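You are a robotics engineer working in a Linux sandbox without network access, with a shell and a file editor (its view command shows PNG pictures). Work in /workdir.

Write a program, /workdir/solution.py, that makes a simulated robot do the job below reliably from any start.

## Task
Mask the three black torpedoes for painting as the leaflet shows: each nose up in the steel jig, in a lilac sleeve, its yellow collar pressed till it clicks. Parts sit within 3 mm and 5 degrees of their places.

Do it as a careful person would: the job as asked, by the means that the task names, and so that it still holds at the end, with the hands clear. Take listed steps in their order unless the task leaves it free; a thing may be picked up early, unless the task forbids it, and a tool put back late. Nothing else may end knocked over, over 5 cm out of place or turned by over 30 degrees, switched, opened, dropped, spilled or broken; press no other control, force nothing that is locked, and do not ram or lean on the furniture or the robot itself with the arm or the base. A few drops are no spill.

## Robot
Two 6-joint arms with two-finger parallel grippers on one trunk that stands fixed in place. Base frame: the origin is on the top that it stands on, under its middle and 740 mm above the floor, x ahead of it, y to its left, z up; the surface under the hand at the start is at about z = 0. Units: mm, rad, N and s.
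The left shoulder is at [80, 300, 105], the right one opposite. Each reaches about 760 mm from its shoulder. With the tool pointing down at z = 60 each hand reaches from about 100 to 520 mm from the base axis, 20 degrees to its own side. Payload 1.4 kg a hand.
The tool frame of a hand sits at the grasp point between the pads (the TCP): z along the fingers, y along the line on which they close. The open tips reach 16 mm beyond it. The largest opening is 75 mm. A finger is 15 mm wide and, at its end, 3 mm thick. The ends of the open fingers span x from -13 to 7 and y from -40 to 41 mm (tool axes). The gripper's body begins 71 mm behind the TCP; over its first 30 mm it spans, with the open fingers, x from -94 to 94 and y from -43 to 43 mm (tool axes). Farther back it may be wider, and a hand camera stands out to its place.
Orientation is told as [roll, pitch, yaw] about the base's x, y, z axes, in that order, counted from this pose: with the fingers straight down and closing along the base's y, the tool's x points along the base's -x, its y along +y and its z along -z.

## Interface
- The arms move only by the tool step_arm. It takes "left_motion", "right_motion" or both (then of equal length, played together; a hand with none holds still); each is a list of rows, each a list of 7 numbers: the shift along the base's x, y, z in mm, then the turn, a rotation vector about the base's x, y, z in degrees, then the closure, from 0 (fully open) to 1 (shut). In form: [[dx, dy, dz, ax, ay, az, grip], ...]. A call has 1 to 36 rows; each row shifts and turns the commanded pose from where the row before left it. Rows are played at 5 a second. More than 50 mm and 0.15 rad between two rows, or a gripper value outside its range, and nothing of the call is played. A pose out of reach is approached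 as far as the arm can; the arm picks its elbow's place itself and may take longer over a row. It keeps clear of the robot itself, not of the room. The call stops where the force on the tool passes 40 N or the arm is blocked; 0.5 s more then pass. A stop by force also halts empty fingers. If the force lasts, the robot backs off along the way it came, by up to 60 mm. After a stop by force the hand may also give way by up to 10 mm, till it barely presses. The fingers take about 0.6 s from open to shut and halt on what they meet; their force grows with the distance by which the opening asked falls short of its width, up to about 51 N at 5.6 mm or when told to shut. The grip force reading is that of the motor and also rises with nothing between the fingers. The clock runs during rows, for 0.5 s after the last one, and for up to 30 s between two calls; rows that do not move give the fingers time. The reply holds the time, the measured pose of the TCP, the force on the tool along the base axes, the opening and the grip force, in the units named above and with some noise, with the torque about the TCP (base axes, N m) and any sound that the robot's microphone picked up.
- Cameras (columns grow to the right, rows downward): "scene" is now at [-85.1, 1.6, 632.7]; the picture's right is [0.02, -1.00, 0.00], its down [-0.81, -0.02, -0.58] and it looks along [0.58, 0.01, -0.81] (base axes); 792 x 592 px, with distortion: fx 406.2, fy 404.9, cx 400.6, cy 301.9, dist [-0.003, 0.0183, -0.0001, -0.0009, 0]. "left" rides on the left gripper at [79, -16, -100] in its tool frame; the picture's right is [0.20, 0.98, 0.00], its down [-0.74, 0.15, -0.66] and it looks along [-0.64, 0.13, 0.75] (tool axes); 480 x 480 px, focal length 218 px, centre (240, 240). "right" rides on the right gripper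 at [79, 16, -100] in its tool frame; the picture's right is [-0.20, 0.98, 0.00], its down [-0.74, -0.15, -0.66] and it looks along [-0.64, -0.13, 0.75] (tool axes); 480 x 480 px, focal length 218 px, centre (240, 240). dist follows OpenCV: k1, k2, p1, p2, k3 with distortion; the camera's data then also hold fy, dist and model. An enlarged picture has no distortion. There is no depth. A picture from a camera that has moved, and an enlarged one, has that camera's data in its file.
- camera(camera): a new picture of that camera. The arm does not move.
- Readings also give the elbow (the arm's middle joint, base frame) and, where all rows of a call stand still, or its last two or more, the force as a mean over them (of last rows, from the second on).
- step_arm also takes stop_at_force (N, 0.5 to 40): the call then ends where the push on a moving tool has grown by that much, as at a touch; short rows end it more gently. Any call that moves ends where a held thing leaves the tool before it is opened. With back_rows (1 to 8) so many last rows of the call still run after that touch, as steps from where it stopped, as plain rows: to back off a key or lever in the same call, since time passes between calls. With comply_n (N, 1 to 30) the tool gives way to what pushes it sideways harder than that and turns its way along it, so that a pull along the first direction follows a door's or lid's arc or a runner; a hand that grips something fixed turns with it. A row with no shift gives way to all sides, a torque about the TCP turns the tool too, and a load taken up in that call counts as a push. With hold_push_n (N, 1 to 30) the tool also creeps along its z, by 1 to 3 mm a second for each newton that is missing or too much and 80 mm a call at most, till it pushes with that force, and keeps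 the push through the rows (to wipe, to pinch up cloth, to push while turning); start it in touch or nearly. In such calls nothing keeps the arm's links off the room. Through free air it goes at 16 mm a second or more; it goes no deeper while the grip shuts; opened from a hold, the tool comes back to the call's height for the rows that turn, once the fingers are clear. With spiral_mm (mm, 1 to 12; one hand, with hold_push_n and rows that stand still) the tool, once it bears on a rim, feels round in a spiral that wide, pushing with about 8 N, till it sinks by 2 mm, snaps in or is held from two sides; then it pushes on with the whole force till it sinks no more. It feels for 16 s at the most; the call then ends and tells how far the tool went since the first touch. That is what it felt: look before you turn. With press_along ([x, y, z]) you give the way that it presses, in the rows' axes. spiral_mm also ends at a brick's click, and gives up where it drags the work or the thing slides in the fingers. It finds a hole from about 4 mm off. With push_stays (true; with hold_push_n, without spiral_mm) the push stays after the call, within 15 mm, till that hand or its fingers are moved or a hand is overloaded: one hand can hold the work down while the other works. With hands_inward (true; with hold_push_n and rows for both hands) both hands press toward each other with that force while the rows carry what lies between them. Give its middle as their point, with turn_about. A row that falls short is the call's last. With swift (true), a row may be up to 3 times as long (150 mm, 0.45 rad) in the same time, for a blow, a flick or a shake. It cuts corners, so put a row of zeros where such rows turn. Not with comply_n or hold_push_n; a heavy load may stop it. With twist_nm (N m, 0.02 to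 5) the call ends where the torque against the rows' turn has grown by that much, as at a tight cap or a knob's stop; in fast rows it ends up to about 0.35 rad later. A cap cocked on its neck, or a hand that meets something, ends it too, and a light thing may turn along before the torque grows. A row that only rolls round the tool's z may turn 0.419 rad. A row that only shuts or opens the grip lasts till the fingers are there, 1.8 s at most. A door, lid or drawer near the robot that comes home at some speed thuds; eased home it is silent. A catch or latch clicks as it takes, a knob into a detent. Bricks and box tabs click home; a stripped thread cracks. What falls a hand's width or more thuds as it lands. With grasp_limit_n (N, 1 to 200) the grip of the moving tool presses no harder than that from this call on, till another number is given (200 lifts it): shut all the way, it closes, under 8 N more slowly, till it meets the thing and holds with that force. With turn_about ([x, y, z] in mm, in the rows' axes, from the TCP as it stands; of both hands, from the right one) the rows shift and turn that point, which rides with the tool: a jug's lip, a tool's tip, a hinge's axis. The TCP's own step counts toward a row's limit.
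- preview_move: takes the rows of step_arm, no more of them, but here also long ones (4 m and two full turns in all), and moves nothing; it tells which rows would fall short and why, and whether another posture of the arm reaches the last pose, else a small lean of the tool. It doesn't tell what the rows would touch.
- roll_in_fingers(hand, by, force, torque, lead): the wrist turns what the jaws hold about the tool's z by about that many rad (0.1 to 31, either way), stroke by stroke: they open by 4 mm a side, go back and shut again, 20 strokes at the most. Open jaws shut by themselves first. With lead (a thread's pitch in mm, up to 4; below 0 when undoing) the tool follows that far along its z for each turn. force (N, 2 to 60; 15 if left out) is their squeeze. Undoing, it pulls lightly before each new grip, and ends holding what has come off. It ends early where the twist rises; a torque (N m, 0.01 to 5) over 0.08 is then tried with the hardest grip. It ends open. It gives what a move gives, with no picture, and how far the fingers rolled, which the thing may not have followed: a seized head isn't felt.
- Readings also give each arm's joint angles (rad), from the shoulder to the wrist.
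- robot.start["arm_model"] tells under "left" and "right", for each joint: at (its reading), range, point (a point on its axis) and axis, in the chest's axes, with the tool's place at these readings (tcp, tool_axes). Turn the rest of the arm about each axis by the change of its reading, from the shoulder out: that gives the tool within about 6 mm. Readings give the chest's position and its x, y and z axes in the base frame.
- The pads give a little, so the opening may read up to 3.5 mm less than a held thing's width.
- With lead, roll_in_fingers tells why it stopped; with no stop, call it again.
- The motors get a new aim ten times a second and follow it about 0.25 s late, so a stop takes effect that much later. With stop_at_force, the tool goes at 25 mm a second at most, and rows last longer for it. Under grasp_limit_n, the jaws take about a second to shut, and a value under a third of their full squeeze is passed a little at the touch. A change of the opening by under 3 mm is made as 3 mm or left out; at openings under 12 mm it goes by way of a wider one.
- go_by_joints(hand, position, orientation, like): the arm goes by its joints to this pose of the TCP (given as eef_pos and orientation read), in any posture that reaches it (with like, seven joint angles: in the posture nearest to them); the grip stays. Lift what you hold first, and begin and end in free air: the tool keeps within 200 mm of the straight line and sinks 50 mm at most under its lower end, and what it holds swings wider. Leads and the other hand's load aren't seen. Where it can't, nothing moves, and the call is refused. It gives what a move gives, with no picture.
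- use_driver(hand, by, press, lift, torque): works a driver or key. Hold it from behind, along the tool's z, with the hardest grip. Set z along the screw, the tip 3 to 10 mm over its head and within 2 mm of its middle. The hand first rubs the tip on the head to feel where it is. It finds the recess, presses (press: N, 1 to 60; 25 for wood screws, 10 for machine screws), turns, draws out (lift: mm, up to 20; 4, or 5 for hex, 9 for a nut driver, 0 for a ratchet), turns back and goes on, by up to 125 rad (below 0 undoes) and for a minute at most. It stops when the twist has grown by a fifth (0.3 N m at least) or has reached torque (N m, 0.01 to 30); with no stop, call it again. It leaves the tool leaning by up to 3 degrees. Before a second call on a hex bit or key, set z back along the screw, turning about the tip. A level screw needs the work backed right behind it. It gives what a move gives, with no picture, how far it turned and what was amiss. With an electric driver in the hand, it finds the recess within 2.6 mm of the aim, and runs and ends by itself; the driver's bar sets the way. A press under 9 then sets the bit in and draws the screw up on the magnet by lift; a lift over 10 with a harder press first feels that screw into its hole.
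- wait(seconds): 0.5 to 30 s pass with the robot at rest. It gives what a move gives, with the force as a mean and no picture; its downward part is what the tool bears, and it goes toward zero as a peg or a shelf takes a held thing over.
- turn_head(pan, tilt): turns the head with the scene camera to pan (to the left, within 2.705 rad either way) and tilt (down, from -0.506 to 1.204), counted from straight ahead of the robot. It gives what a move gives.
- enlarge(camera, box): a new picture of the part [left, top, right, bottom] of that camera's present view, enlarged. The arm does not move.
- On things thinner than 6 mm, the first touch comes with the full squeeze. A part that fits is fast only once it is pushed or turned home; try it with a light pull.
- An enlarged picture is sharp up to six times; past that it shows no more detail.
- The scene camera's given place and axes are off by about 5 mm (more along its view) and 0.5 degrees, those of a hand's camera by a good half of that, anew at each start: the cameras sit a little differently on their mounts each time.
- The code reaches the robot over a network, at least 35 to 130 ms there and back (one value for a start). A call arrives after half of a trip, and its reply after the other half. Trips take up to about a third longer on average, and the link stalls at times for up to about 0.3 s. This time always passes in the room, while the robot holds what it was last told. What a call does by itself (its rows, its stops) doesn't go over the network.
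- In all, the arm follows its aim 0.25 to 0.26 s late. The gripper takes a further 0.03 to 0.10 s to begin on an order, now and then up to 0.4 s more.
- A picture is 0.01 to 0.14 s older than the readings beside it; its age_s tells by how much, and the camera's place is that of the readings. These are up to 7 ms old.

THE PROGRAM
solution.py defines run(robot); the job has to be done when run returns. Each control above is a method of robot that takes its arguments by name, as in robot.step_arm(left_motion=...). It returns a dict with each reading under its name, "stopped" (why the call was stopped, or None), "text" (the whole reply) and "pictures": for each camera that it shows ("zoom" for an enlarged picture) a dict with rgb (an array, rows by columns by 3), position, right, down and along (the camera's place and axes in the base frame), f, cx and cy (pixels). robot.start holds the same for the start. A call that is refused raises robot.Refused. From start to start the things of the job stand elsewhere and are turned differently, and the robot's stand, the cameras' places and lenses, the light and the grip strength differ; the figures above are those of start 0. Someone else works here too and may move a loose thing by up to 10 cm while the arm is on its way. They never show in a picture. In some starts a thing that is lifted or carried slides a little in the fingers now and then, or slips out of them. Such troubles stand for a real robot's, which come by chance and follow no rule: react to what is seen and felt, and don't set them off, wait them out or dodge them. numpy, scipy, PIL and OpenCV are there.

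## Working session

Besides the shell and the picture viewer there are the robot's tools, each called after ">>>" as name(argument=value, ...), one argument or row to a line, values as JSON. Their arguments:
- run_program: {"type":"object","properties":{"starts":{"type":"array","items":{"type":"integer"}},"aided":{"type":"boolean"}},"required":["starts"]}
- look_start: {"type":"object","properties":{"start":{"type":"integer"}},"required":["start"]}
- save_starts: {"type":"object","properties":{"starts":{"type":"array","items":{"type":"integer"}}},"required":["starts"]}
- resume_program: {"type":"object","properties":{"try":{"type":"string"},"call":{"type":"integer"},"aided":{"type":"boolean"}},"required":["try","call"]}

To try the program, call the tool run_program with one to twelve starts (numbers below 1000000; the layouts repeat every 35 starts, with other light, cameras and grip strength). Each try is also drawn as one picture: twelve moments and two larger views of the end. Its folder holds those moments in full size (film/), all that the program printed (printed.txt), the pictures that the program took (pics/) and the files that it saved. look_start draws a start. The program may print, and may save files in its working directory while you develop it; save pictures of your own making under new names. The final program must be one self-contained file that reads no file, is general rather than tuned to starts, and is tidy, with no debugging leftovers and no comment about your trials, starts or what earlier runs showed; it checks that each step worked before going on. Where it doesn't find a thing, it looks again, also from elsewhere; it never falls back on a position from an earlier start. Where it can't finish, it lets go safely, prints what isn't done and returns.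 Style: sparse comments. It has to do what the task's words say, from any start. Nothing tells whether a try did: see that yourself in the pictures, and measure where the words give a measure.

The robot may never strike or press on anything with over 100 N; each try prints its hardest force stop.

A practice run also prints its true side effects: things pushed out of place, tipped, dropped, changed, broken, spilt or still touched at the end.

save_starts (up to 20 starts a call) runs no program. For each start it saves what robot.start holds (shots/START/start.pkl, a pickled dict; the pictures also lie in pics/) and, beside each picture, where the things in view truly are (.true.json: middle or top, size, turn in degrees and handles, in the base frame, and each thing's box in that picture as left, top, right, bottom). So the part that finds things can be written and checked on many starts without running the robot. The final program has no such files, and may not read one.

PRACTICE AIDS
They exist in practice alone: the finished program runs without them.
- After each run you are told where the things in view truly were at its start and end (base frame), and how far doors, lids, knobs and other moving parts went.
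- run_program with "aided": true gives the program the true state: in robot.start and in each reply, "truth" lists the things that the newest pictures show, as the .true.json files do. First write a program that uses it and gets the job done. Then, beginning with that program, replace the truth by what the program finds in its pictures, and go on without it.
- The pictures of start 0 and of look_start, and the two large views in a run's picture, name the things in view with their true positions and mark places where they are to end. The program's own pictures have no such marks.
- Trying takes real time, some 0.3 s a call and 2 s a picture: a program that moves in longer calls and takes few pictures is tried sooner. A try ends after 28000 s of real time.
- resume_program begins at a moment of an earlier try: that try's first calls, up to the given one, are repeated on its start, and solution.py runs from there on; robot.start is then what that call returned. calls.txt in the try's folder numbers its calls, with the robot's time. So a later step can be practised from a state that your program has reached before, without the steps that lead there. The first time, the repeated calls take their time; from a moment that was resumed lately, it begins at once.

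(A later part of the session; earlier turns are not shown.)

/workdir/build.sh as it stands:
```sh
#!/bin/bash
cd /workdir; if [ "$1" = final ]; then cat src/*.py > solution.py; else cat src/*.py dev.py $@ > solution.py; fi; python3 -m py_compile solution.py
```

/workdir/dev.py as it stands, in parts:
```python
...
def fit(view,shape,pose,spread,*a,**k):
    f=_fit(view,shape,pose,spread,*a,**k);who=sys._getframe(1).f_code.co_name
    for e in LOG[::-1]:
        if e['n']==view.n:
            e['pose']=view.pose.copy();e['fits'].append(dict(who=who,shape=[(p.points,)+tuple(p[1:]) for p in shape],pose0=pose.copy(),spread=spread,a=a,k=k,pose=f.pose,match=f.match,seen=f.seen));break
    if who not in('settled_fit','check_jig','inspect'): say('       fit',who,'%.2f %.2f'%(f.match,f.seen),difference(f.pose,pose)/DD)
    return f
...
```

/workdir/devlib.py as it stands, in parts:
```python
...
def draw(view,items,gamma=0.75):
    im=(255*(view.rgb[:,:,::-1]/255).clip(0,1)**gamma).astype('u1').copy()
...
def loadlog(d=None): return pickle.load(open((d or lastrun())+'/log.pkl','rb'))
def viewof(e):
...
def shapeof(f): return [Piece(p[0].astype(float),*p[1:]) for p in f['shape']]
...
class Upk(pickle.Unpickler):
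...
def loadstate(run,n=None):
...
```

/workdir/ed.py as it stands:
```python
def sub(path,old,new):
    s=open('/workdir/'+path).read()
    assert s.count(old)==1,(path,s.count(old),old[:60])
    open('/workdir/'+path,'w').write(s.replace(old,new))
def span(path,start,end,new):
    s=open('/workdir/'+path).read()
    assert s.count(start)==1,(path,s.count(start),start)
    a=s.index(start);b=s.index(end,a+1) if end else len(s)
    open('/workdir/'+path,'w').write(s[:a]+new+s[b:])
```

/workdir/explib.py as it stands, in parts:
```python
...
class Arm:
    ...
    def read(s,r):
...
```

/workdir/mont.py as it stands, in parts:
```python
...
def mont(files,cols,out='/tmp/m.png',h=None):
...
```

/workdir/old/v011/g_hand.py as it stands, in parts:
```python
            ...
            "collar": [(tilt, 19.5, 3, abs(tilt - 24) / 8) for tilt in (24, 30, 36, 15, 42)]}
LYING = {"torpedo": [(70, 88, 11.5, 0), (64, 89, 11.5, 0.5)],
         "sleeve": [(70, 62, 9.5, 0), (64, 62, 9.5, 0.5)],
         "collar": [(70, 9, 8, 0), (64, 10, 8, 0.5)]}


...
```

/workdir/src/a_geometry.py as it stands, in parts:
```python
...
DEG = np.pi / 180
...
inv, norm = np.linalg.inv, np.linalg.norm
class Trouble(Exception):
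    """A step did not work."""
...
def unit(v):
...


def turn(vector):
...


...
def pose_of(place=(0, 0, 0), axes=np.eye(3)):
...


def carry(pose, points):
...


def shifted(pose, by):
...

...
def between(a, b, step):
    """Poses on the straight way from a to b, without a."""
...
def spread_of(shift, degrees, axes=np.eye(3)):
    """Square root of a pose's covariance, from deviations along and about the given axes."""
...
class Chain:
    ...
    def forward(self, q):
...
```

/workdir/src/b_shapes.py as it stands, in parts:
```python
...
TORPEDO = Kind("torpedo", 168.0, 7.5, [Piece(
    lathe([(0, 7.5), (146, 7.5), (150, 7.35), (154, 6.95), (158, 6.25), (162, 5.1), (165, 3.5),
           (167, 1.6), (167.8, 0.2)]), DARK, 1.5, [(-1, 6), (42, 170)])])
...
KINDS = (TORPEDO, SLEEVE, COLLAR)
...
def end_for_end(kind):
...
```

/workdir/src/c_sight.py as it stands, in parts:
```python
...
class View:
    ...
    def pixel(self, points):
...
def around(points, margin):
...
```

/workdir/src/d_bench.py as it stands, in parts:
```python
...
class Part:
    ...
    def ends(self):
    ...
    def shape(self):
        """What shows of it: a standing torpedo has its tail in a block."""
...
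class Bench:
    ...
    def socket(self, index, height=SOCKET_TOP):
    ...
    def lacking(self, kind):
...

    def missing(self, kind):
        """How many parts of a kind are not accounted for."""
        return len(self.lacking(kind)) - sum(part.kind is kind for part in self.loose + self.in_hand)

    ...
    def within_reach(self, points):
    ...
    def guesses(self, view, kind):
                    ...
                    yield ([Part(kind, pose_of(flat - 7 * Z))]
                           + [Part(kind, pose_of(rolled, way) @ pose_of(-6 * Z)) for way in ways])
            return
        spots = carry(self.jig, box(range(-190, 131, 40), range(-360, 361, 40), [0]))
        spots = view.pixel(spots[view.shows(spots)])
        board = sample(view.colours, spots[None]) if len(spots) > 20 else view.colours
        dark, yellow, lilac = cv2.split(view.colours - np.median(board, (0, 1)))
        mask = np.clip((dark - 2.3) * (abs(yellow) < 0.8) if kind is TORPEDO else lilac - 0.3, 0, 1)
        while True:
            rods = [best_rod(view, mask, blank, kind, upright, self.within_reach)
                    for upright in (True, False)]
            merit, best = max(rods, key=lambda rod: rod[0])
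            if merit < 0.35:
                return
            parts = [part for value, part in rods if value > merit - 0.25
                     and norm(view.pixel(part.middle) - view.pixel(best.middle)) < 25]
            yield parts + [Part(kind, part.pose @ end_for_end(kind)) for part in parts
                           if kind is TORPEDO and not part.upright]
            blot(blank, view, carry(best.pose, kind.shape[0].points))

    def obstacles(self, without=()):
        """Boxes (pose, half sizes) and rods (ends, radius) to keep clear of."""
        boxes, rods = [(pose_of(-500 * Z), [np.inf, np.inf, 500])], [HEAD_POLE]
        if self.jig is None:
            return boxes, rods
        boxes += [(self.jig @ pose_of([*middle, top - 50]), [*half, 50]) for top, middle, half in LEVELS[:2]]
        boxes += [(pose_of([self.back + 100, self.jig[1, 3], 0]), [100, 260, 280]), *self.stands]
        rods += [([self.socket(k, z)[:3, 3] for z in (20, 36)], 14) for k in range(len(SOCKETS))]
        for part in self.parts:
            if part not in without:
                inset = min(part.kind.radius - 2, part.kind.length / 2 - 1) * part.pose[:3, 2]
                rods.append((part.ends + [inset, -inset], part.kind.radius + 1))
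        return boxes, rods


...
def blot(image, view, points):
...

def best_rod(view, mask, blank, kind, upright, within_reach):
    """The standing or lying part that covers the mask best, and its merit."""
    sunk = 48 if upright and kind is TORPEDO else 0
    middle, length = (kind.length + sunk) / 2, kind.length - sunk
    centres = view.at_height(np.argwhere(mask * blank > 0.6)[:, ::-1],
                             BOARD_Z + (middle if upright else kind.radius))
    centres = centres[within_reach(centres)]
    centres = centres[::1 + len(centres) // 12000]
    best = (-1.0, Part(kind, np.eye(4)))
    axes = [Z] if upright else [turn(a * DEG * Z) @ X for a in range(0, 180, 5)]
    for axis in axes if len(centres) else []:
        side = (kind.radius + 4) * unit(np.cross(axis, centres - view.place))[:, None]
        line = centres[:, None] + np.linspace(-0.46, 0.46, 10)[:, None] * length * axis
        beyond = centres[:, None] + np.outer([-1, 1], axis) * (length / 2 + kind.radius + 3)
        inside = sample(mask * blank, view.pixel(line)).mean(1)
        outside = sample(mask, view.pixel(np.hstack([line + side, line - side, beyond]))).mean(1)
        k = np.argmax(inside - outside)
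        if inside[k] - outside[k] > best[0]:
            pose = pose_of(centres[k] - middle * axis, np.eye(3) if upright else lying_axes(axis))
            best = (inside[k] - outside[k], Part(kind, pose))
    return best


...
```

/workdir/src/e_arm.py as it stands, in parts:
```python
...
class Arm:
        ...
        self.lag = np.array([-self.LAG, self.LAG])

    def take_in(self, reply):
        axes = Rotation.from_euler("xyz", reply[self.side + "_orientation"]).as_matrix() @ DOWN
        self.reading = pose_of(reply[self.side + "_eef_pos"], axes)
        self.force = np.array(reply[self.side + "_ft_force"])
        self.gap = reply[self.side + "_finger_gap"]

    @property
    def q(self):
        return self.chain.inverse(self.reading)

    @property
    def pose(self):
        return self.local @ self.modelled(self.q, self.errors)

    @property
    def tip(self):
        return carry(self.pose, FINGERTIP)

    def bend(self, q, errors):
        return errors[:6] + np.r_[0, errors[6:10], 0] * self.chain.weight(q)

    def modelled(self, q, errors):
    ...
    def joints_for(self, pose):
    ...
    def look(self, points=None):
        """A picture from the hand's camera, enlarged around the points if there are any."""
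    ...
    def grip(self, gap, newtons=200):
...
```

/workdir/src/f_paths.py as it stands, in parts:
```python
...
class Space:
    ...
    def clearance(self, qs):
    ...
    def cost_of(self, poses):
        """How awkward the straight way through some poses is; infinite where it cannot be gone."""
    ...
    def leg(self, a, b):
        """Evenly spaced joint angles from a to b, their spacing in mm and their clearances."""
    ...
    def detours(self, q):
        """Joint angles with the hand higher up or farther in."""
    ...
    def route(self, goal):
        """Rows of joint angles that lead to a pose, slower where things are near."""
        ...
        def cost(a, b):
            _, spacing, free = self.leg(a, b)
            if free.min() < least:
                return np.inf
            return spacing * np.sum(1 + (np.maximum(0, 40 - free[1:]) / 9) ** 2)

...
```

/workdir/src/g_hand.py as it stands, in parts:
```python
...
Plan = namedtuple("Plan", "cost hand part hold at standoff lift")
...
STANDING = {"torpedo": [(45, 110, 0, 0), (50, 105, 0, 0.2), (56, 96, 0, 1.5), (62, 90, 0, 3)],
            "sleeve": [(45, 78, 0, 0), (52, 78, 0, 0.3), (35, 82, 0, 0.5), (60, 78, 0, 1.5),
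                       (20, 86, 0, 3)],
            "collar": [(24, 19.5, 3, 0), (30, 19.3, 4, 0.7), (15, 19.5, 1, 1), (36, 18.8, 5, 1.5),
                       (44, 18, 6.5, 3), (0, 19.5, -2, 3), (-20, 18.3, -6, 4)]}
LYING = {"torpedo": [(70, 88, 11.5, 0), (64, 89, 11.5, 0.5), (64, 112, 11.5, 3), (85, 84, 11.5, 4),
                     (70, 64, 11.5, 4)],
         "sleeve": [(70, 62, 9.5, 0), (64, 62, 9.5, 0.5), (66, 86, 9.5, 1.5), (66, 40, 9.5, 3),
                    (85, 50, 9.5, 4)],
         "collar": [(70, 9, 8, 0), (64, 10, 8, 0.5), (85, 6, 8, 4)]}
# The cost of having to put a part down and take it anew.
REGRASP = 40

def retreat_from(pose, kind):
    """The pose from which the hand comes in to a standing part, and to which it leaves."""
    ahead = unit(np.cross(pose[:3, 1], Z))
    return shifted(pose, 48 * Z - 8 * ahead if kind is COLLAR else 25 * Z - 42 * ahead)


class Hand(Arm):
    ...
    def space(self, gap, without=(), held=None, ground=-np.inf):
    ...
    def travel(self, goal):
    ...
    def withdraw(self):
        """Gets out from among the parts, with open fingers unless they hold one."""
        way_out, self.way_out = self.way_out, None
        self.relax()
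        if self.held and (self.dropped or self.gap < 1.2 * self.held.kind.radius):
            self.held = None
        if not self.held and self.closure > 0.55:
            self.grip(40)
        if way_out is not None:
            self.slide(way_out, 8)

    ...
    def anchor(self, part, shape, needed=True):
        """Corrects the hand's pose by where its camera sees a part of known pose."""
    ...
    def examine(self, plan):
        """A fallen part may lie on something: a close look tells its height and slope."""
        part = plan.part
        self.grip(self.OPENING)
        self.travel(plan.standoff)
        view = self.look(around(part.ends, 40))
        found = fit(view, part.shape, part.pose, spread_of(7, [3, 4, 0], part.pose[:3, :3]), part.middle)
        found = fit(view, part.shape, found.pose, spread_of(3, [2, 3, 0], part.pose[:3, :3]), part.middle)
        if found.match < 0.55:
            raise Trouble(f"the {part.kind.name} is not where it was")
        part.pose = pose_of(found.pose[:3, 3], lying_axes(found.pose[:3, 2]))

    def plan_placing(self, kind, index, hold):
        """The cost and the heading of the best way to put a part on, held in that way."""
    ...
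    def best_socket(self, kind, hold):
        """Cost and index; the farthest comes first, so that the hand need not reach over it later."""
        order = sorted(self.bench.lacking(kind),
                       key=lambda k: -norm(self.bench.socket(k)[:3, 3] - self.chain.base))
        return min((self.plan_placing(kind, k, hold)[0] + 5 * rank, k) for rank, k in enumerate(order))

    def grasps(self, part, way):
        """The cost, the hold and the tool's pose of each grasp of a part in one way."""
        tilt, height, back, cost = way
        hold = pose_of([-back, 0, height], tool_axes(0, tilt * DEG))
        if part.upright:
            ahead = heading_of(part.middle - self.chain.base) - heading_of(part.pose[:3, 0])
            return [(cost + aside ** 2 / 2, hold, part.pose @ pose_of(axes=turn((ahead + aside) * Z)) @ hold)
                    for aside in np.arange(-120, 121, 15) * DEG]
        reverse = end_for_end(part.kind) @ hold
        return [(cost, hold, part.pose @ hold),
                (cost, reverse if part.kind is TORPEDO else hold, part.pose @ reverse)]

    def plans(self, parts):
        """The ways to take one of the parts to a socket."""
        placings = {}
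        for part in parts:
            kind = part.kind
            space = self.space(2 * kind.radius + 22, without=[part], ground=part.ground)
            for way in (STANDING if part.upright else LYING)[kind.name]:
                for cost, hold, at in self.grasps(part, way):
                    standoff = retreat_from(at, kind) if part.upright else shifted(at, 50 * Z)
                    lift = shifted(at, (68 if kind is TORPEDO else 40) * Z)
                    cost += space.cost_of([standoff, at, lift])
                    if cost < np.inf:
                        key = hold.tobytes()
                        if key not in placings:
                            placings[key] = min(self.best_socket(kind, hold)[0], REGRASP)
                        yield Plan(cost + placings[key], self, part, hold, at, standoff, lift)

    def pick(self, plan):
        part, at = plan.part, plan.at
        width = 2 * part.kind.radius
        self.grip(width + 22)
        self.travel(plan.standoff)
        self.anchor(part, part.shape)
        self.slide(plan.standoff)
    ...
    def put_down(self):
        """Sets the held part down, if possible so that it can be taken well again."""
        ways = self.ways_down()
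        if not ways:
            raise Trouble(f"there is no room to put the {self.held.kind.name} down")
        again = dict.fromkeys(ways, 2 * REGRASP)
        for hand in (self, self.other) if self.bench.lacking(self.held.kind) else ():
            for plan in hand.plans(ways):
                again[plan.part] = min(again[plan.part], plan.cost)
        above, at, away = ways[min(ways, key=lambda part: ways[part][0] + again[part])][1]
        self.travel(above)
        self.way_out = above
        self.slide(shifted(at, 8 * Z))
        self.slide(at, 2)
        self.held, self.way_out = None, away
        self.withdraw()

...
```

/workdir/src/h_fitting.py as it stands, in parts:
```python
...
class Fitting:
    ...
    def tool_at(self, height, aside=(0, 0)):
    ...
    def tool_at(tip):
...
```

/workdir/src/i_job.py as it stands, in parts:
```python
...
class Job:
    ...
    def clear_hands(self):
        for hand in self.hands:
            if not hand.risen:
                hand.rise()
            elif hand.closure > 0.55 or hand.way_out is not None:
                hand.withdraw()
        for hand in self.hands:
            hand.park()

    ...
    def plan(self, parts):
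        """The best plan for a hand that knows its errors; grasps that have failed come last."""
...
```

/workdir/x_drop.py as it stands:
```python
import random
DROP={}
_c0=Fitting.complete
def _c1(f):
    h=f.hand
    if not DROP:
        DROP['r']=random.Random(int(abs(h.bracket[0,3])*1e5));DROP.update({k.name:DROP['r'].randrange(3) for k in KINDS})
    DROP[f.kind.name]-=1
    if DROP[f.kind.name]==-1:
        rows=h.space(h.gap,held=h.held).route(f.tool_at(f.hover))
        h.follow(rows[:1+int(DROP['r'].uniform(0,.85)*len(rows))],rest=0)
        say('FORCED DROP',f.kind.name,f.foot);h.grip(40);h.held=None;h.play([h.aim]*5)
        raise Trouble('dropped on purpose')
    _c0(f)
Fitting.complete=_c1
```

View /tmp/m.png

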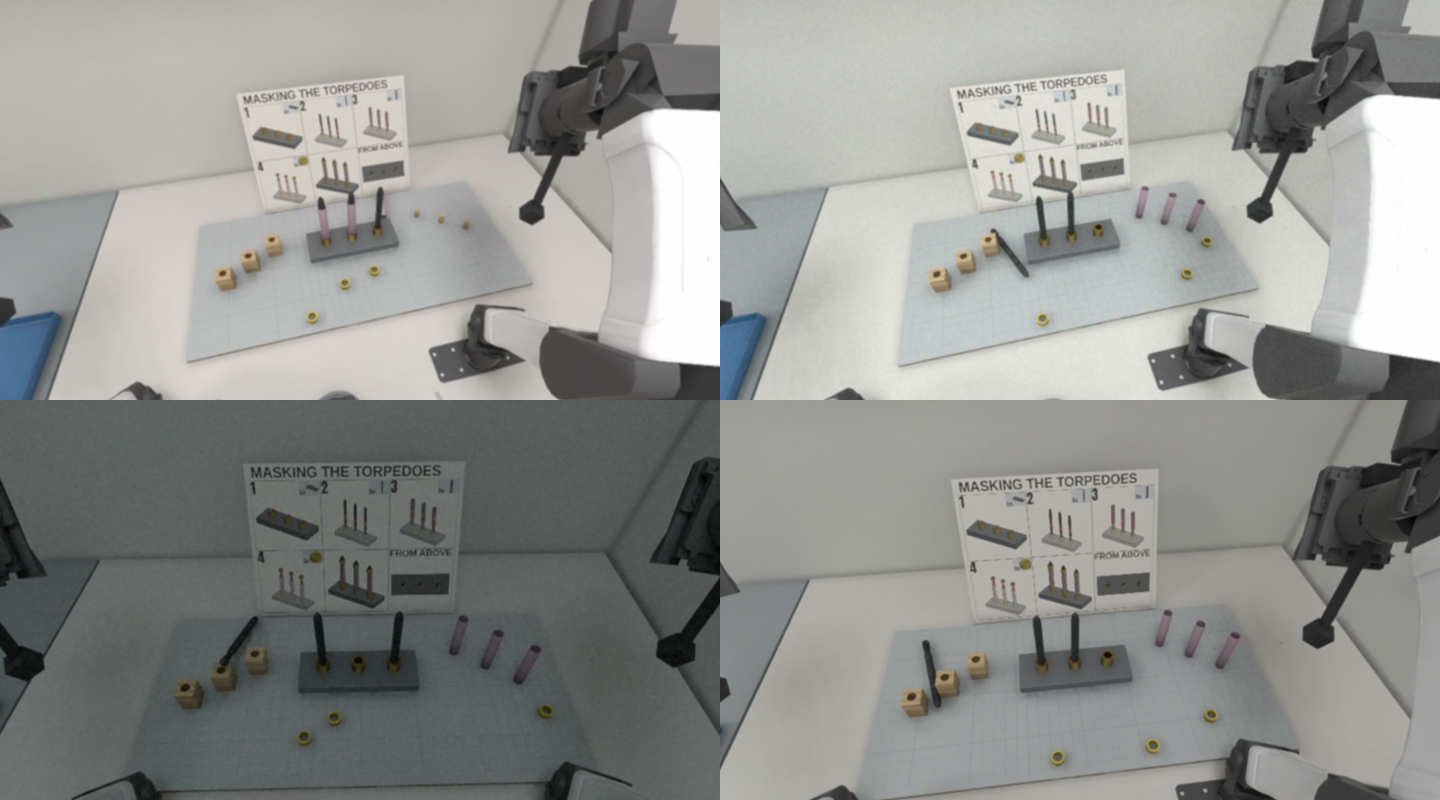

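```bash
cd /workdir && cat > /tmp/why.py <<'E'
import sys;sys.path.insert(0,'/workdir')
from devlib import *
import devlib
def why(space,poses):
    way=np.vstack([poses[:1]]+[between(a,b,15) for a,b in zip(poses,poses[1:])])
    qs=space.arm.joints_for(way);ch=space.arm.chain
    r=np.minimum(qs-ch.limits[:,0],ch.limits[:,1]-qs).min(0)
    B,R=space.boxes,space.rods;res=[]
    for i,b in enumerate(B):
        space.boxes,space.rods=[b],[];res.append((space.clearance(qs).min(),'box%d'%i))
    for i,b in enumerate(R):
        space.boxes,space.rods=[],[b];res.append((space.clearance(qs).min(),'rod%d'%i))
    space.boxes,space.rods=B,R
    return 'room %.2f J%d'%(r.min(),r.argmin()+1),[(round(a),b) for a,b in sorted(res)[:3]]
for s in (14,19,20,34):
    job=loadstate('015_start%d'%s)
    for part in job.bench.loose:
        if part.upright: continue
        print(s,part.kind.name,part.ends.ravel())
        for h in job.hands:
            sp=h.space(2*part.kind.radius+22,without=[part],ground=part.ground)
            for way in LYING[part.kind.name]:
                for c,hold,at in h.grasps(part,way):
                    w=why(sp,[shifted(at,50*Z),at,shifted(at,68*Z)])
                    if float(w[0].split()[1])>-.3: print('  ',h.side,way,*w)
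print(job.hands[0].chain.limits/DEG, job.hands[0].chain.points)
E
python3 /tmp/why.py
```

```text
14 sleeve [ 548.38 -235.77   19.1   452.31 -216.62   22.09]
19 torpedo [466.99  71.41  16.66 313.46   3.21  15.89]
   left (70, 88, 11.5, 0) room 0.23 J6 [(1, 'box1'), (2, 'box6'), (7, 'rod11')]
   left (64, 89, 11.5, 0.5) room 0.26 J6 [(-3, 'box1'), (2, 'box6'), (18, 'box2')]
   left (64, 112, 11.5, 3) room 0.33 J6 [(-5, 'box1'), (18, 'box2'), (25, 'box6')]
   left (85, 84, 11.5, 4) room 0.14 J6 [(-23, 'rod11'), (1, 'box6'), (5, 'box1')]
   left (85, 84, 11.5, 4) room 0.00 J4 [(-7, 'box6'), (13, 'box1'), (15, 'box3')]
   left (70, 64, 11.5, 4) room 0.17 J6 [(-17, 'rod11'), (-7, 'box6'), (4, 'box1')]
   left (70, 64, 11.5, 4) room -0.18 J4 [(-9, 'box6'), (-3, 'box3'), (4, 'box1')]
20 torpedo [322.19 241.    35.81 484.21 199.6   19.74]
   left (85, 84, 11.5, 4) room -0.23 J4 [(-42, 'box3'), (13, 'box4'), (39, 'box0')]
34 sleeve [ 425.62 -356.06   20.58  344.49 -301.15   23.21]
   right (70, 62, 9.5, 0) room -0.26 J4 [(21, 'box3'), (25, 'box2'), (35, 'box0')]
   right (66, 86, 9.5, 1.5) room -0.28 J6 [(15, 'rod4'), (17, 'rod8'), (25, 'box2')]
   right (66, 40, 9.5, 3) room -0.26 J4 [(21, 'box3'), (22, 'box2'), (32, 'rod8')]
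   right (85, 50, 9.5, 4) room 0.08 J4 [(6, 'box3'), (35, 'box2'), (36, 'rod8')]
34 torpedo [444.26 243.71  16.94 282.17 199.53  15.97]
   left (70, 88, 11.5, 0) room -0.08 J4 [(4, 'box3'), (20, 'box5'), (23, 'box2')]
   left (64, 89, 11.5, 0.5) room -0.19 J4 [(9, 'box3'), (19, 'box2'), (20, 'box5')]
   left (64, 112, 11.5, 3) room -0.26 J6 [(-10, 'box6'), (-9, 'box5'), (18, 'box2')]
   left (64, 112, 11.5, 3) room -0.28 J4 [(12, 'box3'), (19, 'box2'), (29, 'box0')]
   left (85, 84, 11.5, 4) room 0.21 J4 [(-4, 'box3'), (19, 'box5'), (32, 'box2')]
   left (70, 64, 11.5, 4) room -0.02 J4 [(-4, 'box3'), (-3, 'box5'), (21, 'box6')]
   right (64, 112, 11.5, 3) room -0.20 J3 [(-10, 'box6'), (-9, 'box5'), (18, 'box2')]
[[-173.    148.  ]
 [ -88.    118.  ]
 [ -53.31   85.  ]
 [ -88.     88.  ]
 [ -88.     88.  ]
 [-118.    118.  ]] [[ 60.1  300.1   64.3 ]
 [ 80.1  300.1  105.2 ]
 [ 80.14 300.1  369.24]
 [325.14 300.1  429.24]
 [399.17 300.1  429.16]
 [399.17 300.1  429.16]]
```

```bash
cd /workdir && grep -nE "guess|SURVEY|SEEK" runs/015_start34/dev.txt | cut -c1-220 | head -30; grep -l "s-lying" runs/01[1-5]*/dev.txt
```

```text
4:[23 17s]    guess scene sleeve False [ 385.1 -328.6   21.9] 0.66
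5:[27 17s] SURVEY 3.6s [339.0 -62.6] t[359 127  94] t[324 182  94] t[288 237  94] s[ 319 -363   59] s[ 388 -252   59] s-lying[ 385 -329   22] c[ 207 -301   16] c[ 162 -179   16] c[161 -13  16]
41:[67 76s] SURVEY 0.6s [339.0 -62.6] t[324 182  94] t[288 237  94] s[ 388 -252   59] s-lying[ 385 -329   22] c[ 162 -179   16] c[161 -13  16] s[ 319 -363   59] c[ 207 -301   16]
71:[99 121s] SURVEY 0.6s [339.0 -62.6] t[288 237  94] s[ 388 -252   59] s-lying[ 385 -329   22] c[ 162 -179   16] c[161 -13  16] s[ 319 -363   59] c[ 207 -301   16]
83:[121 157s]    guess scene torpedo False [363.2 221.6  16.5] 0.84
84:[122 157s]    guess scene torpedo True [ 404.9 -628.0   84.0] 0.12
85:[123 157s]    guess scene torpedo True [ -7.9 -37.1  84.0] 0.31
86:[124 157s]    guess scene torpedo True [ 102.5 -282.5   84.0] 0.11
87:[125 157s]    guess scene torpedo True [101.5 279.1  84.0] 0.11
88:[127 157s] SURVEY 3.9s [339.0 -62.6] s[ 388 -252   59] s-lying[ 385 -329   22] c[ 162 -179   16] c[161 -13  16] t-lying[363 222  16] s[ 318 -362   59] c[ 207 -301   16]
92:[133 157s] SURVEY 0.6s [339.0 -62.6] s[ 388 -252   59] s-lying[ 385 -329   22] c[ 162 -179   16] c[161 -13  16] t-lying[363 222  16] s[ 318 -362   59] c[ 207 -301   16]
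96:[139 157s] SURVEY 0.6s [339.0 -62.6] s[ 388 -252   59] s-lying[ 385 -329   22] c[ 162 -179   16] c[161 -13  16] t-lying[363 222  16] s[ 318 -362   59] c[ 207 -301   16]
runs/011_start1/dev.txt
runs/011_start33/dev.txt
runs/015_start34/dev.txt
```

```bash
cd /workdir && cat > /tmp/a.py <<'E'
import sys;sys.path.insert(0,'/workdir')
from devlib import *
L=loadlog('/workdir/runs/015_start34')
ims=[]
for e in L:
    if 17<=e['n']<=24:
        print(e['n'],e['cam'],e['tag'],[(f['who'],round(f['pose0'][2,2],1),round(f['match'],2),f['pose0'][:3,3].round()) for f in e['fits']][:5])
        if e['n'] in(21,22,23):
            v=viewof(e);ims.append(draw(v,[(shapeof(f),f['pose']) for f in e['fits']]))
mont(ims,3,h=400)
E
python3 /tmp/a.py; grep -h "s-lying" runs/011_start1/dev.txt runs/011_start33/dev.txt | cut -c1-200 | head
```

```text
17 scene inspect [('inspect', np.float64(1.0), np.float64(0.14), array([339.,   2.,  16.])), ('inspect', np.float64(1.0), np.float64(0.02), array([339.,   2.,  16.]))]
18 scene survey []
19 scene check_guesses [('settled_fit', np.float64(1.0), np.float64(1.0), array([354., 127.,  10.])), ('settled_fit', np.float64(0.0), np.float64(0.44), array([380., 137.,  18.])), ('settled_fit', np.float64(0.0), np.float64(0.41), array([542., 181.,  18.]))]
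20 scene check_guesses [('settled_fit', np.float64(1.0), np.float64(1.0), array([320., 183.,  10.])), ('settled_fit', np.float64(0.0), np.float64(0.41), array([341., 192.,  18.])), ('settled_fit', np.float64(0.0), np.float64(0.39), array([493., 263.,  18.]))]
21 scene check_guesses [('settled_fit', np.float64(1.0), np.float64(1.0), array([287., 235.,  10.])), ('settled_fit', np.float64(0.0), np.float64(0.41), array([290., 238.,  18.])), ('settled_fit', np.float64(0.0), np.float64(0.36), array([428., 334.,  18.]))]
22 scene check_guesses [('settled_fit', np.float64(1.0), np.float64(0.89), array([ 317., -363.,   10.])), ('settled_fit', np.float64(0.0), np.float64(0.61), array([ 390., -423.,   20.]))]
23 scene check_guesses [('settled_fit', np.float64(0.0), np.float64(0.66), array([ 430., -360.,   20.]))]
24 scene check_guesses [('settled_fit', np.float64(1.0), np.float64(0.86), array([ 390., -255.,   10.])), ('settled_fit', np.float64(0.0), np.float64(0.63), array([ 472., -294.,   20.]))]
[160 195s] SURVEY 0.5s [390.8  87.1] s[ 368 -211   59] s[ 403 -157   59] s-lying[ 393 -127   20] c[205 -57  16] c[ 256 -151   16] c[220  65  16]
[194 243s] SURVEY 0.5s [390.8  87.1] s[ 368 -211   59] s-lying[ 393 -127   20] c[205 -57  16] c[ 256 -151   16] c[220  65  16]
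[228 292s] SURVEY 0.7s [390.8  87.1] s-lying[ 393 -127   20] c[205 -57  16] c[220  65  16] c[ 256 -151   16]
[27 17s] SURVEY 2.2s [ 338.7 -227.3] t[358 -38  94] t[323  17  94] t[289  71  94] s[ 386 -416   59] s-lying[ 343 -557   20] s[ 351 -471   59] c[238 -35  16] c[ 182 -182   16] c[ 137 -181   16]
```

View /tmp/m.png

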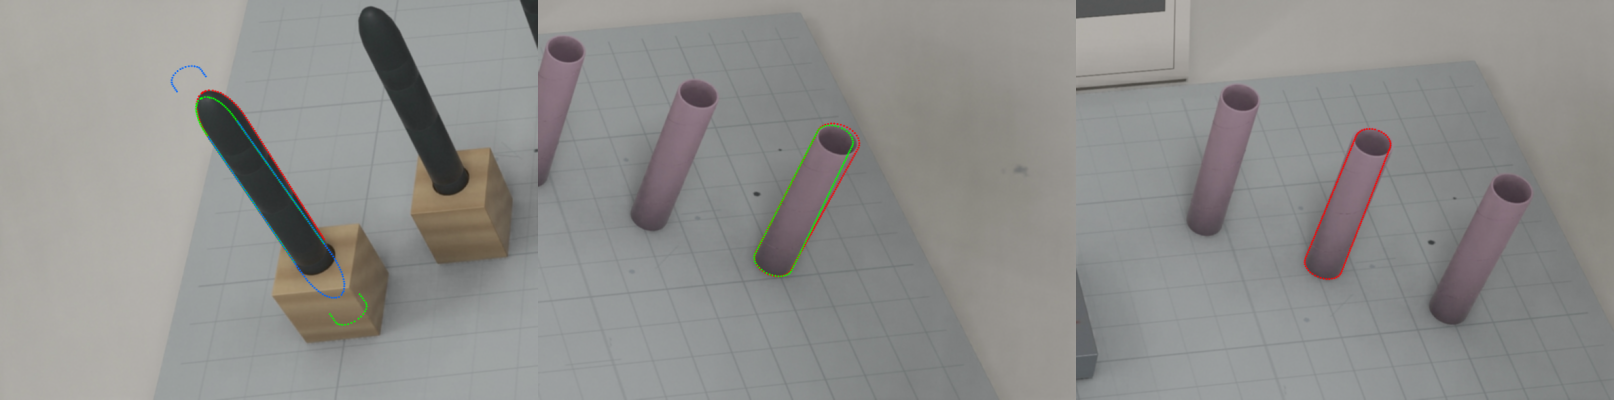

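```bash
cd /workdir && cp -r src old/v015 && cat > /tmp/a.py <<'E'
import sys;sys.path.insert(0,'/workdir')
from devlib import *
for d in sorted(glob.glob('/workdir/runs/014_*')):
    job=loadstate(d.split('/')[-1]);M=pickle.load(open(d+'/moves.pkl','rb'))
    H={h.side:h for h in job.hands}
    print(d[-8:],job.bench.jig[:2,3].round(),[ (int(H[m['side']].chain.forward(m['qs'])[:,2,3].max()-m['pose'][2,3]),len(m['qs'])) for m in M if m.get('who')=='travel/complete'])
E
python3 /tmp/a.py; grep -h -B3 -A3 "left the tool" runs/01[1-4]*/dev.txt | cut -c1-200 | head -40
```

```text
_start12 [ 391. -102.] [(170, 15), (137, 18), (176, 23), (132, 14), (36, 37), (41, 34), (168, 24), (44, 28), (44, 25), (44, 28)]
_start13 [346. -58.] [(174, 16), (179, 25), (173, 34), (33, 46), (48, 36), (48, 27), (46, 18), (52, 24), (49, 26)]
_start14 [ 394. -119.] [(161, 16), (132, 17), (160, 18), (127, 17), (164, 20), (47, 25), (155, 20), (105, 43), (157, 20), (99, 34), (158, 20)]
_start15 [390.  93.] [(41, 35), (40, 24), (41, 16), (45, 17), (176, 21), (105, 23), (46, 23), (49, 27), (48, 27)]
_start16 [ 401. -120.] [(152, 15), (120, 16), (163, 23), (228, 30), (30, 37), (36, 33), (156, 23), (36, 31), (90, 28), (38, 27)]
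_start17 [ 395. -114.] [(174, 15), (178, 23), (48, 31), (36, 37), (42, 34), (171, 24), (42, 35), (51, 26), (48, 26)]
_start19 [ 389. -112.] [(110, 16), (135, 18), (101, 17), (140, 18), (179, 26), (48, 25), (156, 22)]
_start20 [340. -11.] [(137, 21), (140, 20)]
_start25 [398. -14.] [(149, 32), (86, 24), (32, 14), (30, 38), (90, 32), (163, 26), (93, 26), (92, 30), (37, 23)]
_start26 [ 344. -165.] [(48, 15), (133, 16), (47, 24), (91, 32), (41, 41), (42, 36), (43, 29), (45, 24), (45, 27), (97, 28)]
_start30 [398.  92.] [(32, 33), (84, 24), (32, 14), (97, 18), (92, 22), (92, 25), (99, 25), (39, 29), (164, 25)]
_start34 [339. -63.] [(161, 16), (131, 19), (96, 20), (130, 18), (165, 21), (137, 19), (45, 23), (152, 21), (103, 29), (153, 21), (42, 26), (126, 23), (98, 21), (151, 28), (45, 24), (151, 28), (100, 22), (158, 22)]
[148 182s]    grip (0, 6) gap 18.7 N 4.2
[149 184s] CHECKPOINT fit
[149 184s] FIT sleeve [390.4  21.9  54.6] cost 4.3 head -16
[150 187s]    !! stopped in row 10 (left hand): the held thing left the tool; the commanded pose is now the measured one ['heard: thud', 'stopped in row 10 (left hand): the held thing left the tool; t
[150 187s] TROUBLE the left arm stopped: stopped in row 10 (left hand): the held thing left the tool; the commanded pose is now the measured one
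[151 188s]    relax [  54.3 -122.2  160.7] mouth 31.3 lean [-10.1  13.0] F [0.0 0.0 0.5] gap 0.0 TRUE [ 402 -155   59] t0 10.0
[152 189s]    grip (40,) gap 40.0 N 0.1
[152 189s] CHECKPOINT step
--
[228 279s] SURVEY 0.7s [ 388.9 -111.6] s[ 438 -301   59] s[ 403 -356   59] s[ 368 -411   59] c[ 244 -345   16] c[ 318 -431   16] c[208 -13  16]
[228 279s]    stacks  | t 16.0[-0.4  0.1] | t 16.0[-0.3 -0.1]
[228 279s] CHECKPOINT down
[229 289s]    !! stopped in row 21 (right hand): the held thing left the tool; the commanded pose is now the measured one ['stopped in row 21 (right hand): the held thing left the tool; the commanded 
[229 289s] TROUBLE the right arm stopped: stopped in row 21 (right hand): the held thing left the tool; the commanded pose is now the measured one
[230 290s]    relax [-110.1  -86.8   54.9] mouth 15.5 lean [-17.4  54.5] F [ 0.2 -1.5  0.1] gap 0.0 TRUE [ 260 -196   18] t90 8.0
[231 291s]    grip (40,) gap 40.0 N 0.2
[232 297s] END real 442s cpu 30s
```

```bash
cd /workdir && grep -E "CHECKPOINT fit" runs/014_start12/dev.txt | head -3; cat > /tmp/a.py <<'E'
import sys;sys.path.insert(0,'/workdir')
from devlib import *
import re
n=int(re.findall(r'\[(\d+) \d+s\] CHECKPOINT fit',open('/workdir/runs/014_start12/dev.txt').read())[0])
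tag,job,f=Upk(open('/workdir/runs/014_start12/state/%d.pkl'%n,'rb')).load()
h=f.hand;sp=h.space(h.gap,held=h.held)
rows=np.array(sp.route(f.tool_at(f.hover)))
for q,c in zip(rows,sp.clearance(rows)): print((h.local@h.modelled(q,h.errors)@h.held.pose)[:3,3],round(c))
qs,s,free=sp.leg(h.q,h.joints_for(f.tool_at(f.hover)));print(free)
for q in sp.detours(h.q): print((h.local@h.modelled(q,h.errors)@h.held.pose)[:3,3],sp.leg(h.q,q)[2].round())
E
python3 /tmp/a.py
```

```text
[43 51s] CHECKPOINT fit
[55 62s] CHECKPOINT fit
[91 111s] CHECKPOINT fitTraceback (most recent call last):
  File "/tmp/a.py", line 6, in <module>
    h=f.hand;sp=h.space(h.gap,held=h.held)
                ~~~~~~~^^^^^^^^^^^^^^^^^^^
  File "<string>", line 1022, in space
  File "<string>", line 909, in __init__
  File "<string>", line 739, in q
  File "<string>", line 142, in inverse
AttributeError: 'Chain' object has no attribute 'bones'
```

```bash
cd /workdir && sed -i 's/014_start12/015_start19/g' /tmp/a.py && python3 /tmp/a.py
```

```text
[376.32 134.95  88.39] 30
[379.76 139.17  99.7 ] 41
[384.43 144.89 116.9 ] 46
[389.02 150.53 136.76] 46
[392.97 155.37 157.39] 46
[395.77 158.8  175.39] 48
[397.2  160.55 186.34] 51
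[399.14 150.78 181.41] 56
[402.4  130.38 171.24] 70
[405.21 102.06 157.39] 92
[406.08  73.56 143.7 ] 85
[405.04  45.07 130.19] 73
[402.12  16.74 116.88] 71
[398.02  -8.   105.32] 54
[394.46 -24.58  97.58] 39
[391.41 -36.78  91.88] 30
[388.76 -46.36  87.4 ] 25
[21.45 23.18 24.79 26.94 28.57 29.28 30.16 31.   31.77 32.46 34.01 36.88 40.85 45.67 51.11 54.48 48.52 42.94 37.82 33.31 29.53 26.68 24.9 ]
[373.57 131.58  80.03] [21. 21.]
[316.67  61.85  80.03] [21. 23. 23. 24. 25. 25. 26. 28. 30. 32. 35. 38. 42. 45. 50. 54. 58. 63.]
[429.81 200.52  81.55] [21. 21. 22. 25. 31. 41. 50. 51.]
[385.56 146.28 126.55] [21. 29. 36. 44. 47. 46. 46.]
[316.67  61.85 125.03] [21. 26. 31. 36. 40. 45. 51. 57. 63. 70. 77. 84. 91.]
[441.45 214.79 131.34] [21. 28. 36. 50. 56. 65. 75.]
[397.2  160.55 186.34] [21. 34. 46. 46. 46. 46. 46. 47. 51.]
[316.67  61.85 180.03] [ 21.  35.  49.  62.  72.  81.  90. 100. 112.]
[452.39 228.19 194.26] [ 21.  32.  44.  49.  55.  64.  75.  88. 101.]
[408.14 173.96 264.26] [ 21.  41.  46.  46.  48.  53.  65.  82. 103.]
[340.31  90.81 256.34] [ 21.  37.  51.  53.  54.  56.  59.  64.  71.  81.  92. 104. 117.]
[462.29 240.33 275.07] [ 21.  37.  47.  52.  61.  74.  91. 109. 117. 117.]
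[418.04 186.09 345.07] [ 21.  46.  46.  48.  54.  70.  92. 118. 134. 146.]
[351.25 104.22 334.26] [ 21.  45.  49.  49.  50.  57.  70.  87. 106. 127. 149. 164.]
```

```bash
cd /workdir && cat > /tmp/e.py <<'E'
import sys;sys.path.insert(0,'/workdir')
from ed import *
sub('src/f_paths.py',"(np.maximum(0, 40 - free[1:]) / 9) ** 2)","(np.maximum(0, 40 - free[1:]) / 14) ** 3)")
span('src/d_bench.py',"        while True:\n            rods = [","    def obstacles",'''        while True:
            merit, best = max((best_rod(view, mask, blank, kind, upright, self.within_reach)
                               for upright in (True, False)), key=lambda rod: rod[0])
            if merit < 0.35:
                return
            spot = view.pixel(best.middle)
            _, rival = best_rod(view, mask, blank, kind, not best.upright,
                                lambda centres: norm(view.pixel(centres) - spot, axis=1) < 12)
            yield [best, rival] + [Part(kind, part.pose @ end_for_end(kind)) for part in (best, rival)
                                   if kind is TORPEDO and not part.upright]
            blot(blank, view, carry(best.pose, kind.shape[0].points))

''')
sub('src/d_bench.py','def best_rod(view, mask, blank, kind, upright, within_reach):','def best_rod(view, mask, blank, kind, upright, allowed):')
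sub('src/d_bench.py','centres = centres[within_reach(centres)]','centres = centres[allowed(centres)]')
span('src/g_hand.py','LYING = {','# The cost of having','''LYING = {"torpedo": [(70, 88, 11.5, 0), (64, 89, 11.5, 0.5)],
         "sleeve": [(70, 62, 9.5, 0), (64, 62, 9.5, 0.5), (66, 86, 9.5, 1.5)],
         "collar": [(70, 9, 8, 0), (64, 10, 8, 0.5)]}
''')
sub('src/g_hand.py','''def retreat_from(pose, kind):''','''def ways_to_hold(part):
    """The good holds, and for a fallen part all those that only serve to get it out into the open."""
    kind = part.kind
    if part.upright:
        return STANDING[kind.name]
    heights = np.arange(min(15, kind.length / 2), kind.length, 23)
    return LYING[kind.name] + [(tilt, height, 19 - kind.radius, 4 + abs(height - kind.length / 2) / 15)
                               for tilt in (64, 75, 90, 110, 128) for height in heights]


def opening_for(part):
    return 2 * part.kind.radius + (22 if part.upright else 13)


def retreat_from(pose, kind):''')
sub('src/g_hand.py','''        if not self.held and self.closure > 0.55:
            self.grip(40)''','''        if not self.held and self.closed:
            self.grip(min(self.gap + 23, self.OPENING))''')
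sub('src/e_arm.py','''    def bend(self, q, errors):''','''    @property
    def closed(self):
        return self.closure > 0.7

    def bend(self, q, errors):''')
sub('src/i_job.py','hand.closure > 0.55 or','hand.closed or')
span('src/g_hand.py','        reverse = end_for_end(part.kind) @ hold','        self.travel(plan.standoff)\n        self.anchor(part','''        reverse = end_for_end(part.kind) @ hold
        ends = [(hold, hold), (reverse if part.kind is TORPEDO else hold, reverse)]
        return [(cost + abs(lean) / 5, held, part.pose @ pose_of(axes=turn(lean * DEG * Z)) @ taken)
                for held, taken in ends for lean in (0, -15, 15)]

    def plans(self, parts, most=np.inf):
        """The ways to take one of the parts to a socket, by grasps up to a cost."""
        placings = {}
        for part in parts:
            kind = part.kind
            space = self.space(opening_for(part), without=[part], ground=part.ground)
            for way in ways_to_hold(part):
                for cost, hold, at in self.grasps(part, way):
                    standoff = retreat_from(at, kind) if part.upright else shifted(at, 50 * Z)
                    lift = shifted(at, (68 if kind is TORPEDO else 40) * Z)
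                    cost += space.cost_of([standoff, at, lift]) if cost <= most else np.inf
                    if cost < np.inf:
                        key = hold.tobytes()
                        if key not in placings:
                            placings[key] = min(self.best_socket(kind, hold)[0], REGRASP)
                        yield Plan(cost + placings[key], self, part, hold, at, standoff, lift)

    def pick(self, plan):
        part, at = plan.part, plan.at
        width = 2 * part.kind.radius
        self.grip(opening_for(part))
''')
sub('src/g_hand.py','for plan in hand.plans(ways):','for plan in hand.plans(ways, most=2):')
span('src/g_hand.py','        view = self.look(around(part.ends, 40))','        if found.match < 0.55:\n            raise Trouble(f"the {part.kind.name} is not where it was")\n        part.pose','''        view = self.look(around(part.ends, 50))
        ray = unit(part.middle - self.bench.lens.place)
        # What the scene camera cannot tell: how near the part is, and which end is nearer.
        unseen = np.array([np.r_[12 * ray, 0 * Z], np.r_[0 * Z, 9 * DEG * np.cross(ray, part.pose[:3, 2])]]).T
        spread = spread_of(3, [2, 2, 0], part.pose[:3, :3])
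        found = max((fit(view, part.shape, part.pose, first, part.middle)
                     for first in (2 * spread, np.hstack([spread, unseen]))), key=lambda found: found.match)
        found = fit(view, part.shape, found.pose, spread, part.middle)
''')
E
python3 /tmp/e.py && cat > /tmp/why2.py <<'E'
import sys,time;sys.path.insert(0,'/workdir')
from devlib import *
for s in (14,19,20,34):
    job=loadstate('015_start%d'%s)
    for part in job.bench.loose:
        if part.upright: continue
        t=time.time()
        P=sorted((p for h in job.hands for p in h.plans([part])),key=lambda p:p.cost)
        print(s,part.kind.name,part.ends.ravel(),len(P),'%.1fs'%(time.time()-t))
        for p in P[:3]: print('    ',p.hand.side,'%.1f'%p.cost,'tilt %.0f'%(np.arccos(-p.hold[2,2])/DEG),p.hold[:3,3],p.at[:3,2],p.at[:3,0])
E
python3 /tmp/why2.py
```

```text
14 sleeve [ 548.38 -235.77   19.1   452.31 -216.62   22.09] 3 0.3s
     right 53.2 tilt 110 [-9.5  0.  15. ] [ 0.36  0.18 -0.92] [-0.91  0.27 -0.3 ]
     right 55.3 tilt 128 [-9.5  0.  15. ] [ 0.62  0.08 -0.78] [-0.76  0.31 -0.57]
     right 57.5 tilt 128 [-9.5  0.  38. ] [ 0.62  0.08 -0.78] [-0.76  0.31 -0.57]
19 torpedo [466.99  71.41  16.66 313.46   3.21  15.89] 17 1.0s
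     left 21.0 tilt 70 [-11.5   0.   88. ] [ 0.42 -0.08 -0.91] [0.82 0.46 0.33]
     left 21.0 tilt 90 [-11.5   0.  153. ] [ 0.  0. -1.] [0.91 0.41 0.  ]
     left 23.1 tilt 75 [-11.5   0.  153. ] [ 0.24  0.11 -0.96] [0.88 0.39 0.26]
20 torpedo [322.19 241.    35.81 484.21 199.6   19.74] 11 0.6s
     left 49.9 tilt 128 [-11.5   0.   84. ] [ 0.47 -0.33 -0.82] [-0.85  0.05 -0.52]
     left 50.8 tilt 128 [-11.5   0.  107. ] [ 0.52 -0.13 -0.84] [-0.82  0.21 -0.54]
     left 52.3 tilt 110 [-11.5   0.   61. ] [ 0.24 -0.06 -0.97] [-0.94  0.24 -0.25]Traceback (most recent call last):
  File "/tmp/why2.py", line 8, in <module>
    P=sorted((p for h in job.hands for p in h.plans([part])),key=lambda p:p.cost)
  File "/tmp/why2.py", line 8, in <genexpr>
    P=sorted((p for h in job.hands for p in h.plans([part])),key=lambda p:p.cost)
                                            ~~~~~~~^^^^^^^^
  File "<string>", line 1181, in plans
  File "<string>", line 1152, in best_socket
  File "<string>", line 1152, in <genexpr>
  File "<string>", line 1136, in plan_placing
  File "<string>", line 472, in seat
KeyError: 'torpedo'
```

```bash
cd /workdir && cat > /tmp/e.py <<'E'
import sys;sys.path.insert(0,'/workdir')
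from ed import *
span('src/g_hand.py','    heights = np.arange(min(15','def opening_for','''    return LYING[kind.name] + [(tilt, height, 19 - kind.radius, 4 + abs(height - kind.length / 2) / 12)
                               for tilt in (64, 75, 90, 110, 128) for height in GRIP_SPOTS[kind.name]]


''')
sub('src/g_hand.py','# The cost of having','''GRIP_SPOTS = {"torpedo": (20, 50, 68, 86, 104, 122, 140), "sleeve": (12, 30, 49, 68, 86), "collar": (6,)}
# The cost of having''')
sub('src/d_bench.py','''    def missing(self, kind):''','''    def ready_for(self, kind):
        earlier = KINDS[:KINDS.index(kind)]
        return [k for k in self.lacking(kind) if all(k not in self.lacking(other) for other in earlier)]

    def missing(self, kind):''')
span('src/g_hand.py','        order = sorted(self.bench.lacking(kind),','    def grasps','''        order = sorted(self.bench.ready_for(kind),
                       key=lambda k: -norm(self.bench.socket(k)[:3, 3] - self.chain.base))
        return min(((self.plan_placing(kind, k, hold)[0] + 5 * rank, k) for rank, k in enumerate(order)),
                   default=(np.inf, None))

''')
sub('src/g_hand.py','for hand in (self, self.other) if self.bench.lacking(self.held.kind) else ():','for hand in (self, self.other):')
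E
python3 /tmp/e.py && python3 /tmp/why2.py && ./build.sh x_drop.py
```

```text
14 sleeve [ 548.38 -235.77   19.1   452.31 -216.62   22.09] 3 0.4s
     right 53.5 tilt 110 [-9.5  0.  12. ] [ 0.36  0.18 -0.92] [-0.91  0.27 -0.3 ]
     right 56.4 tilt 128 [-9.5  0.  12. ] [ 0.62  0.08 -0.78] [-0.76  0.31 -0.57]
     right 56.6 tilt 128 [-9.5  0.  30. ] [ 0.62  0.08 -0.78] [-0.76  0.31 -0.57]
19 torpedo [466.99  71.41  16.66 313.46   3.21  15.89] 13 1.0s
     left 21.0 tilt 70 [-11.5   0.   88. ] [ 0.42 -0.08 -0.91] [0.82 0.46 0.33]
     left 23.4 tilt 64 [-11.5   0.   89. ] [ 0.5  -0.03 -0.87] [0.77 0.47 0.43]
     left 24.3 tilt 75 [-11.5   0.  104. ] [ 0.34 -0.12 -0.93] [0.85 0.45 0.25]
20 torpedo [322.19 241.    35.81 484.21 199.6   19.74] 13 0.6s
     left 49.7 tilt 128 [-11.5   0.   86. ] [ 0.47 -0.33 -0.82] [-0.85  0.05 -0.52]
     left 49.9 tilt 128 [-11.5   0.  104. ] [ 0.52 -0.13 -0.84] [-0.82  0.21 -0.54]
     left 51.8 tilt 128 [-11.5   0.   86. ] [ 0.52 -0.13 -0.84] [-0.82  0.21 -0.54]
34 sleeve [ 425.62 -356.06   20.58  344.49 -301.15   23.21] 23 1.1s
     right 10.4 tilt 90 [-9.5  0.  86. ] [-0.02  0.02 -1.  ] [-0.83  0.56  0.03]
     right 12.4 tilt 75 [-9.5  0.  49. ] [-0.09  0.37 -0.93] [-0.83  0.48  0.28]
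     right 12.6 tilt 90 [-9.5  0.  86. ] [ 0.12  0.23 -0.97] [-0.83  0.56  0.03]
34 torpedo [444.26 243.71  16.94 282.17 199.53  15.97] 25 0.8s
     left 45.7 tilt 70 [-11.5  -0.   64. ] [ 0.34  0.09 -0.94] [-0.9  -0.25 -0.35]
     left 47.4 tilt 70 [-11.5  -0.   46. ] [ 0.34  0.09 -0.94] [-0.9  -0.25 -0.35]
     left 47.5 tilt 90 [-11.5  -0.   82. ] [ 0.07 -0.25 -0.97] [-0.96 -0.26 -0.01]
```

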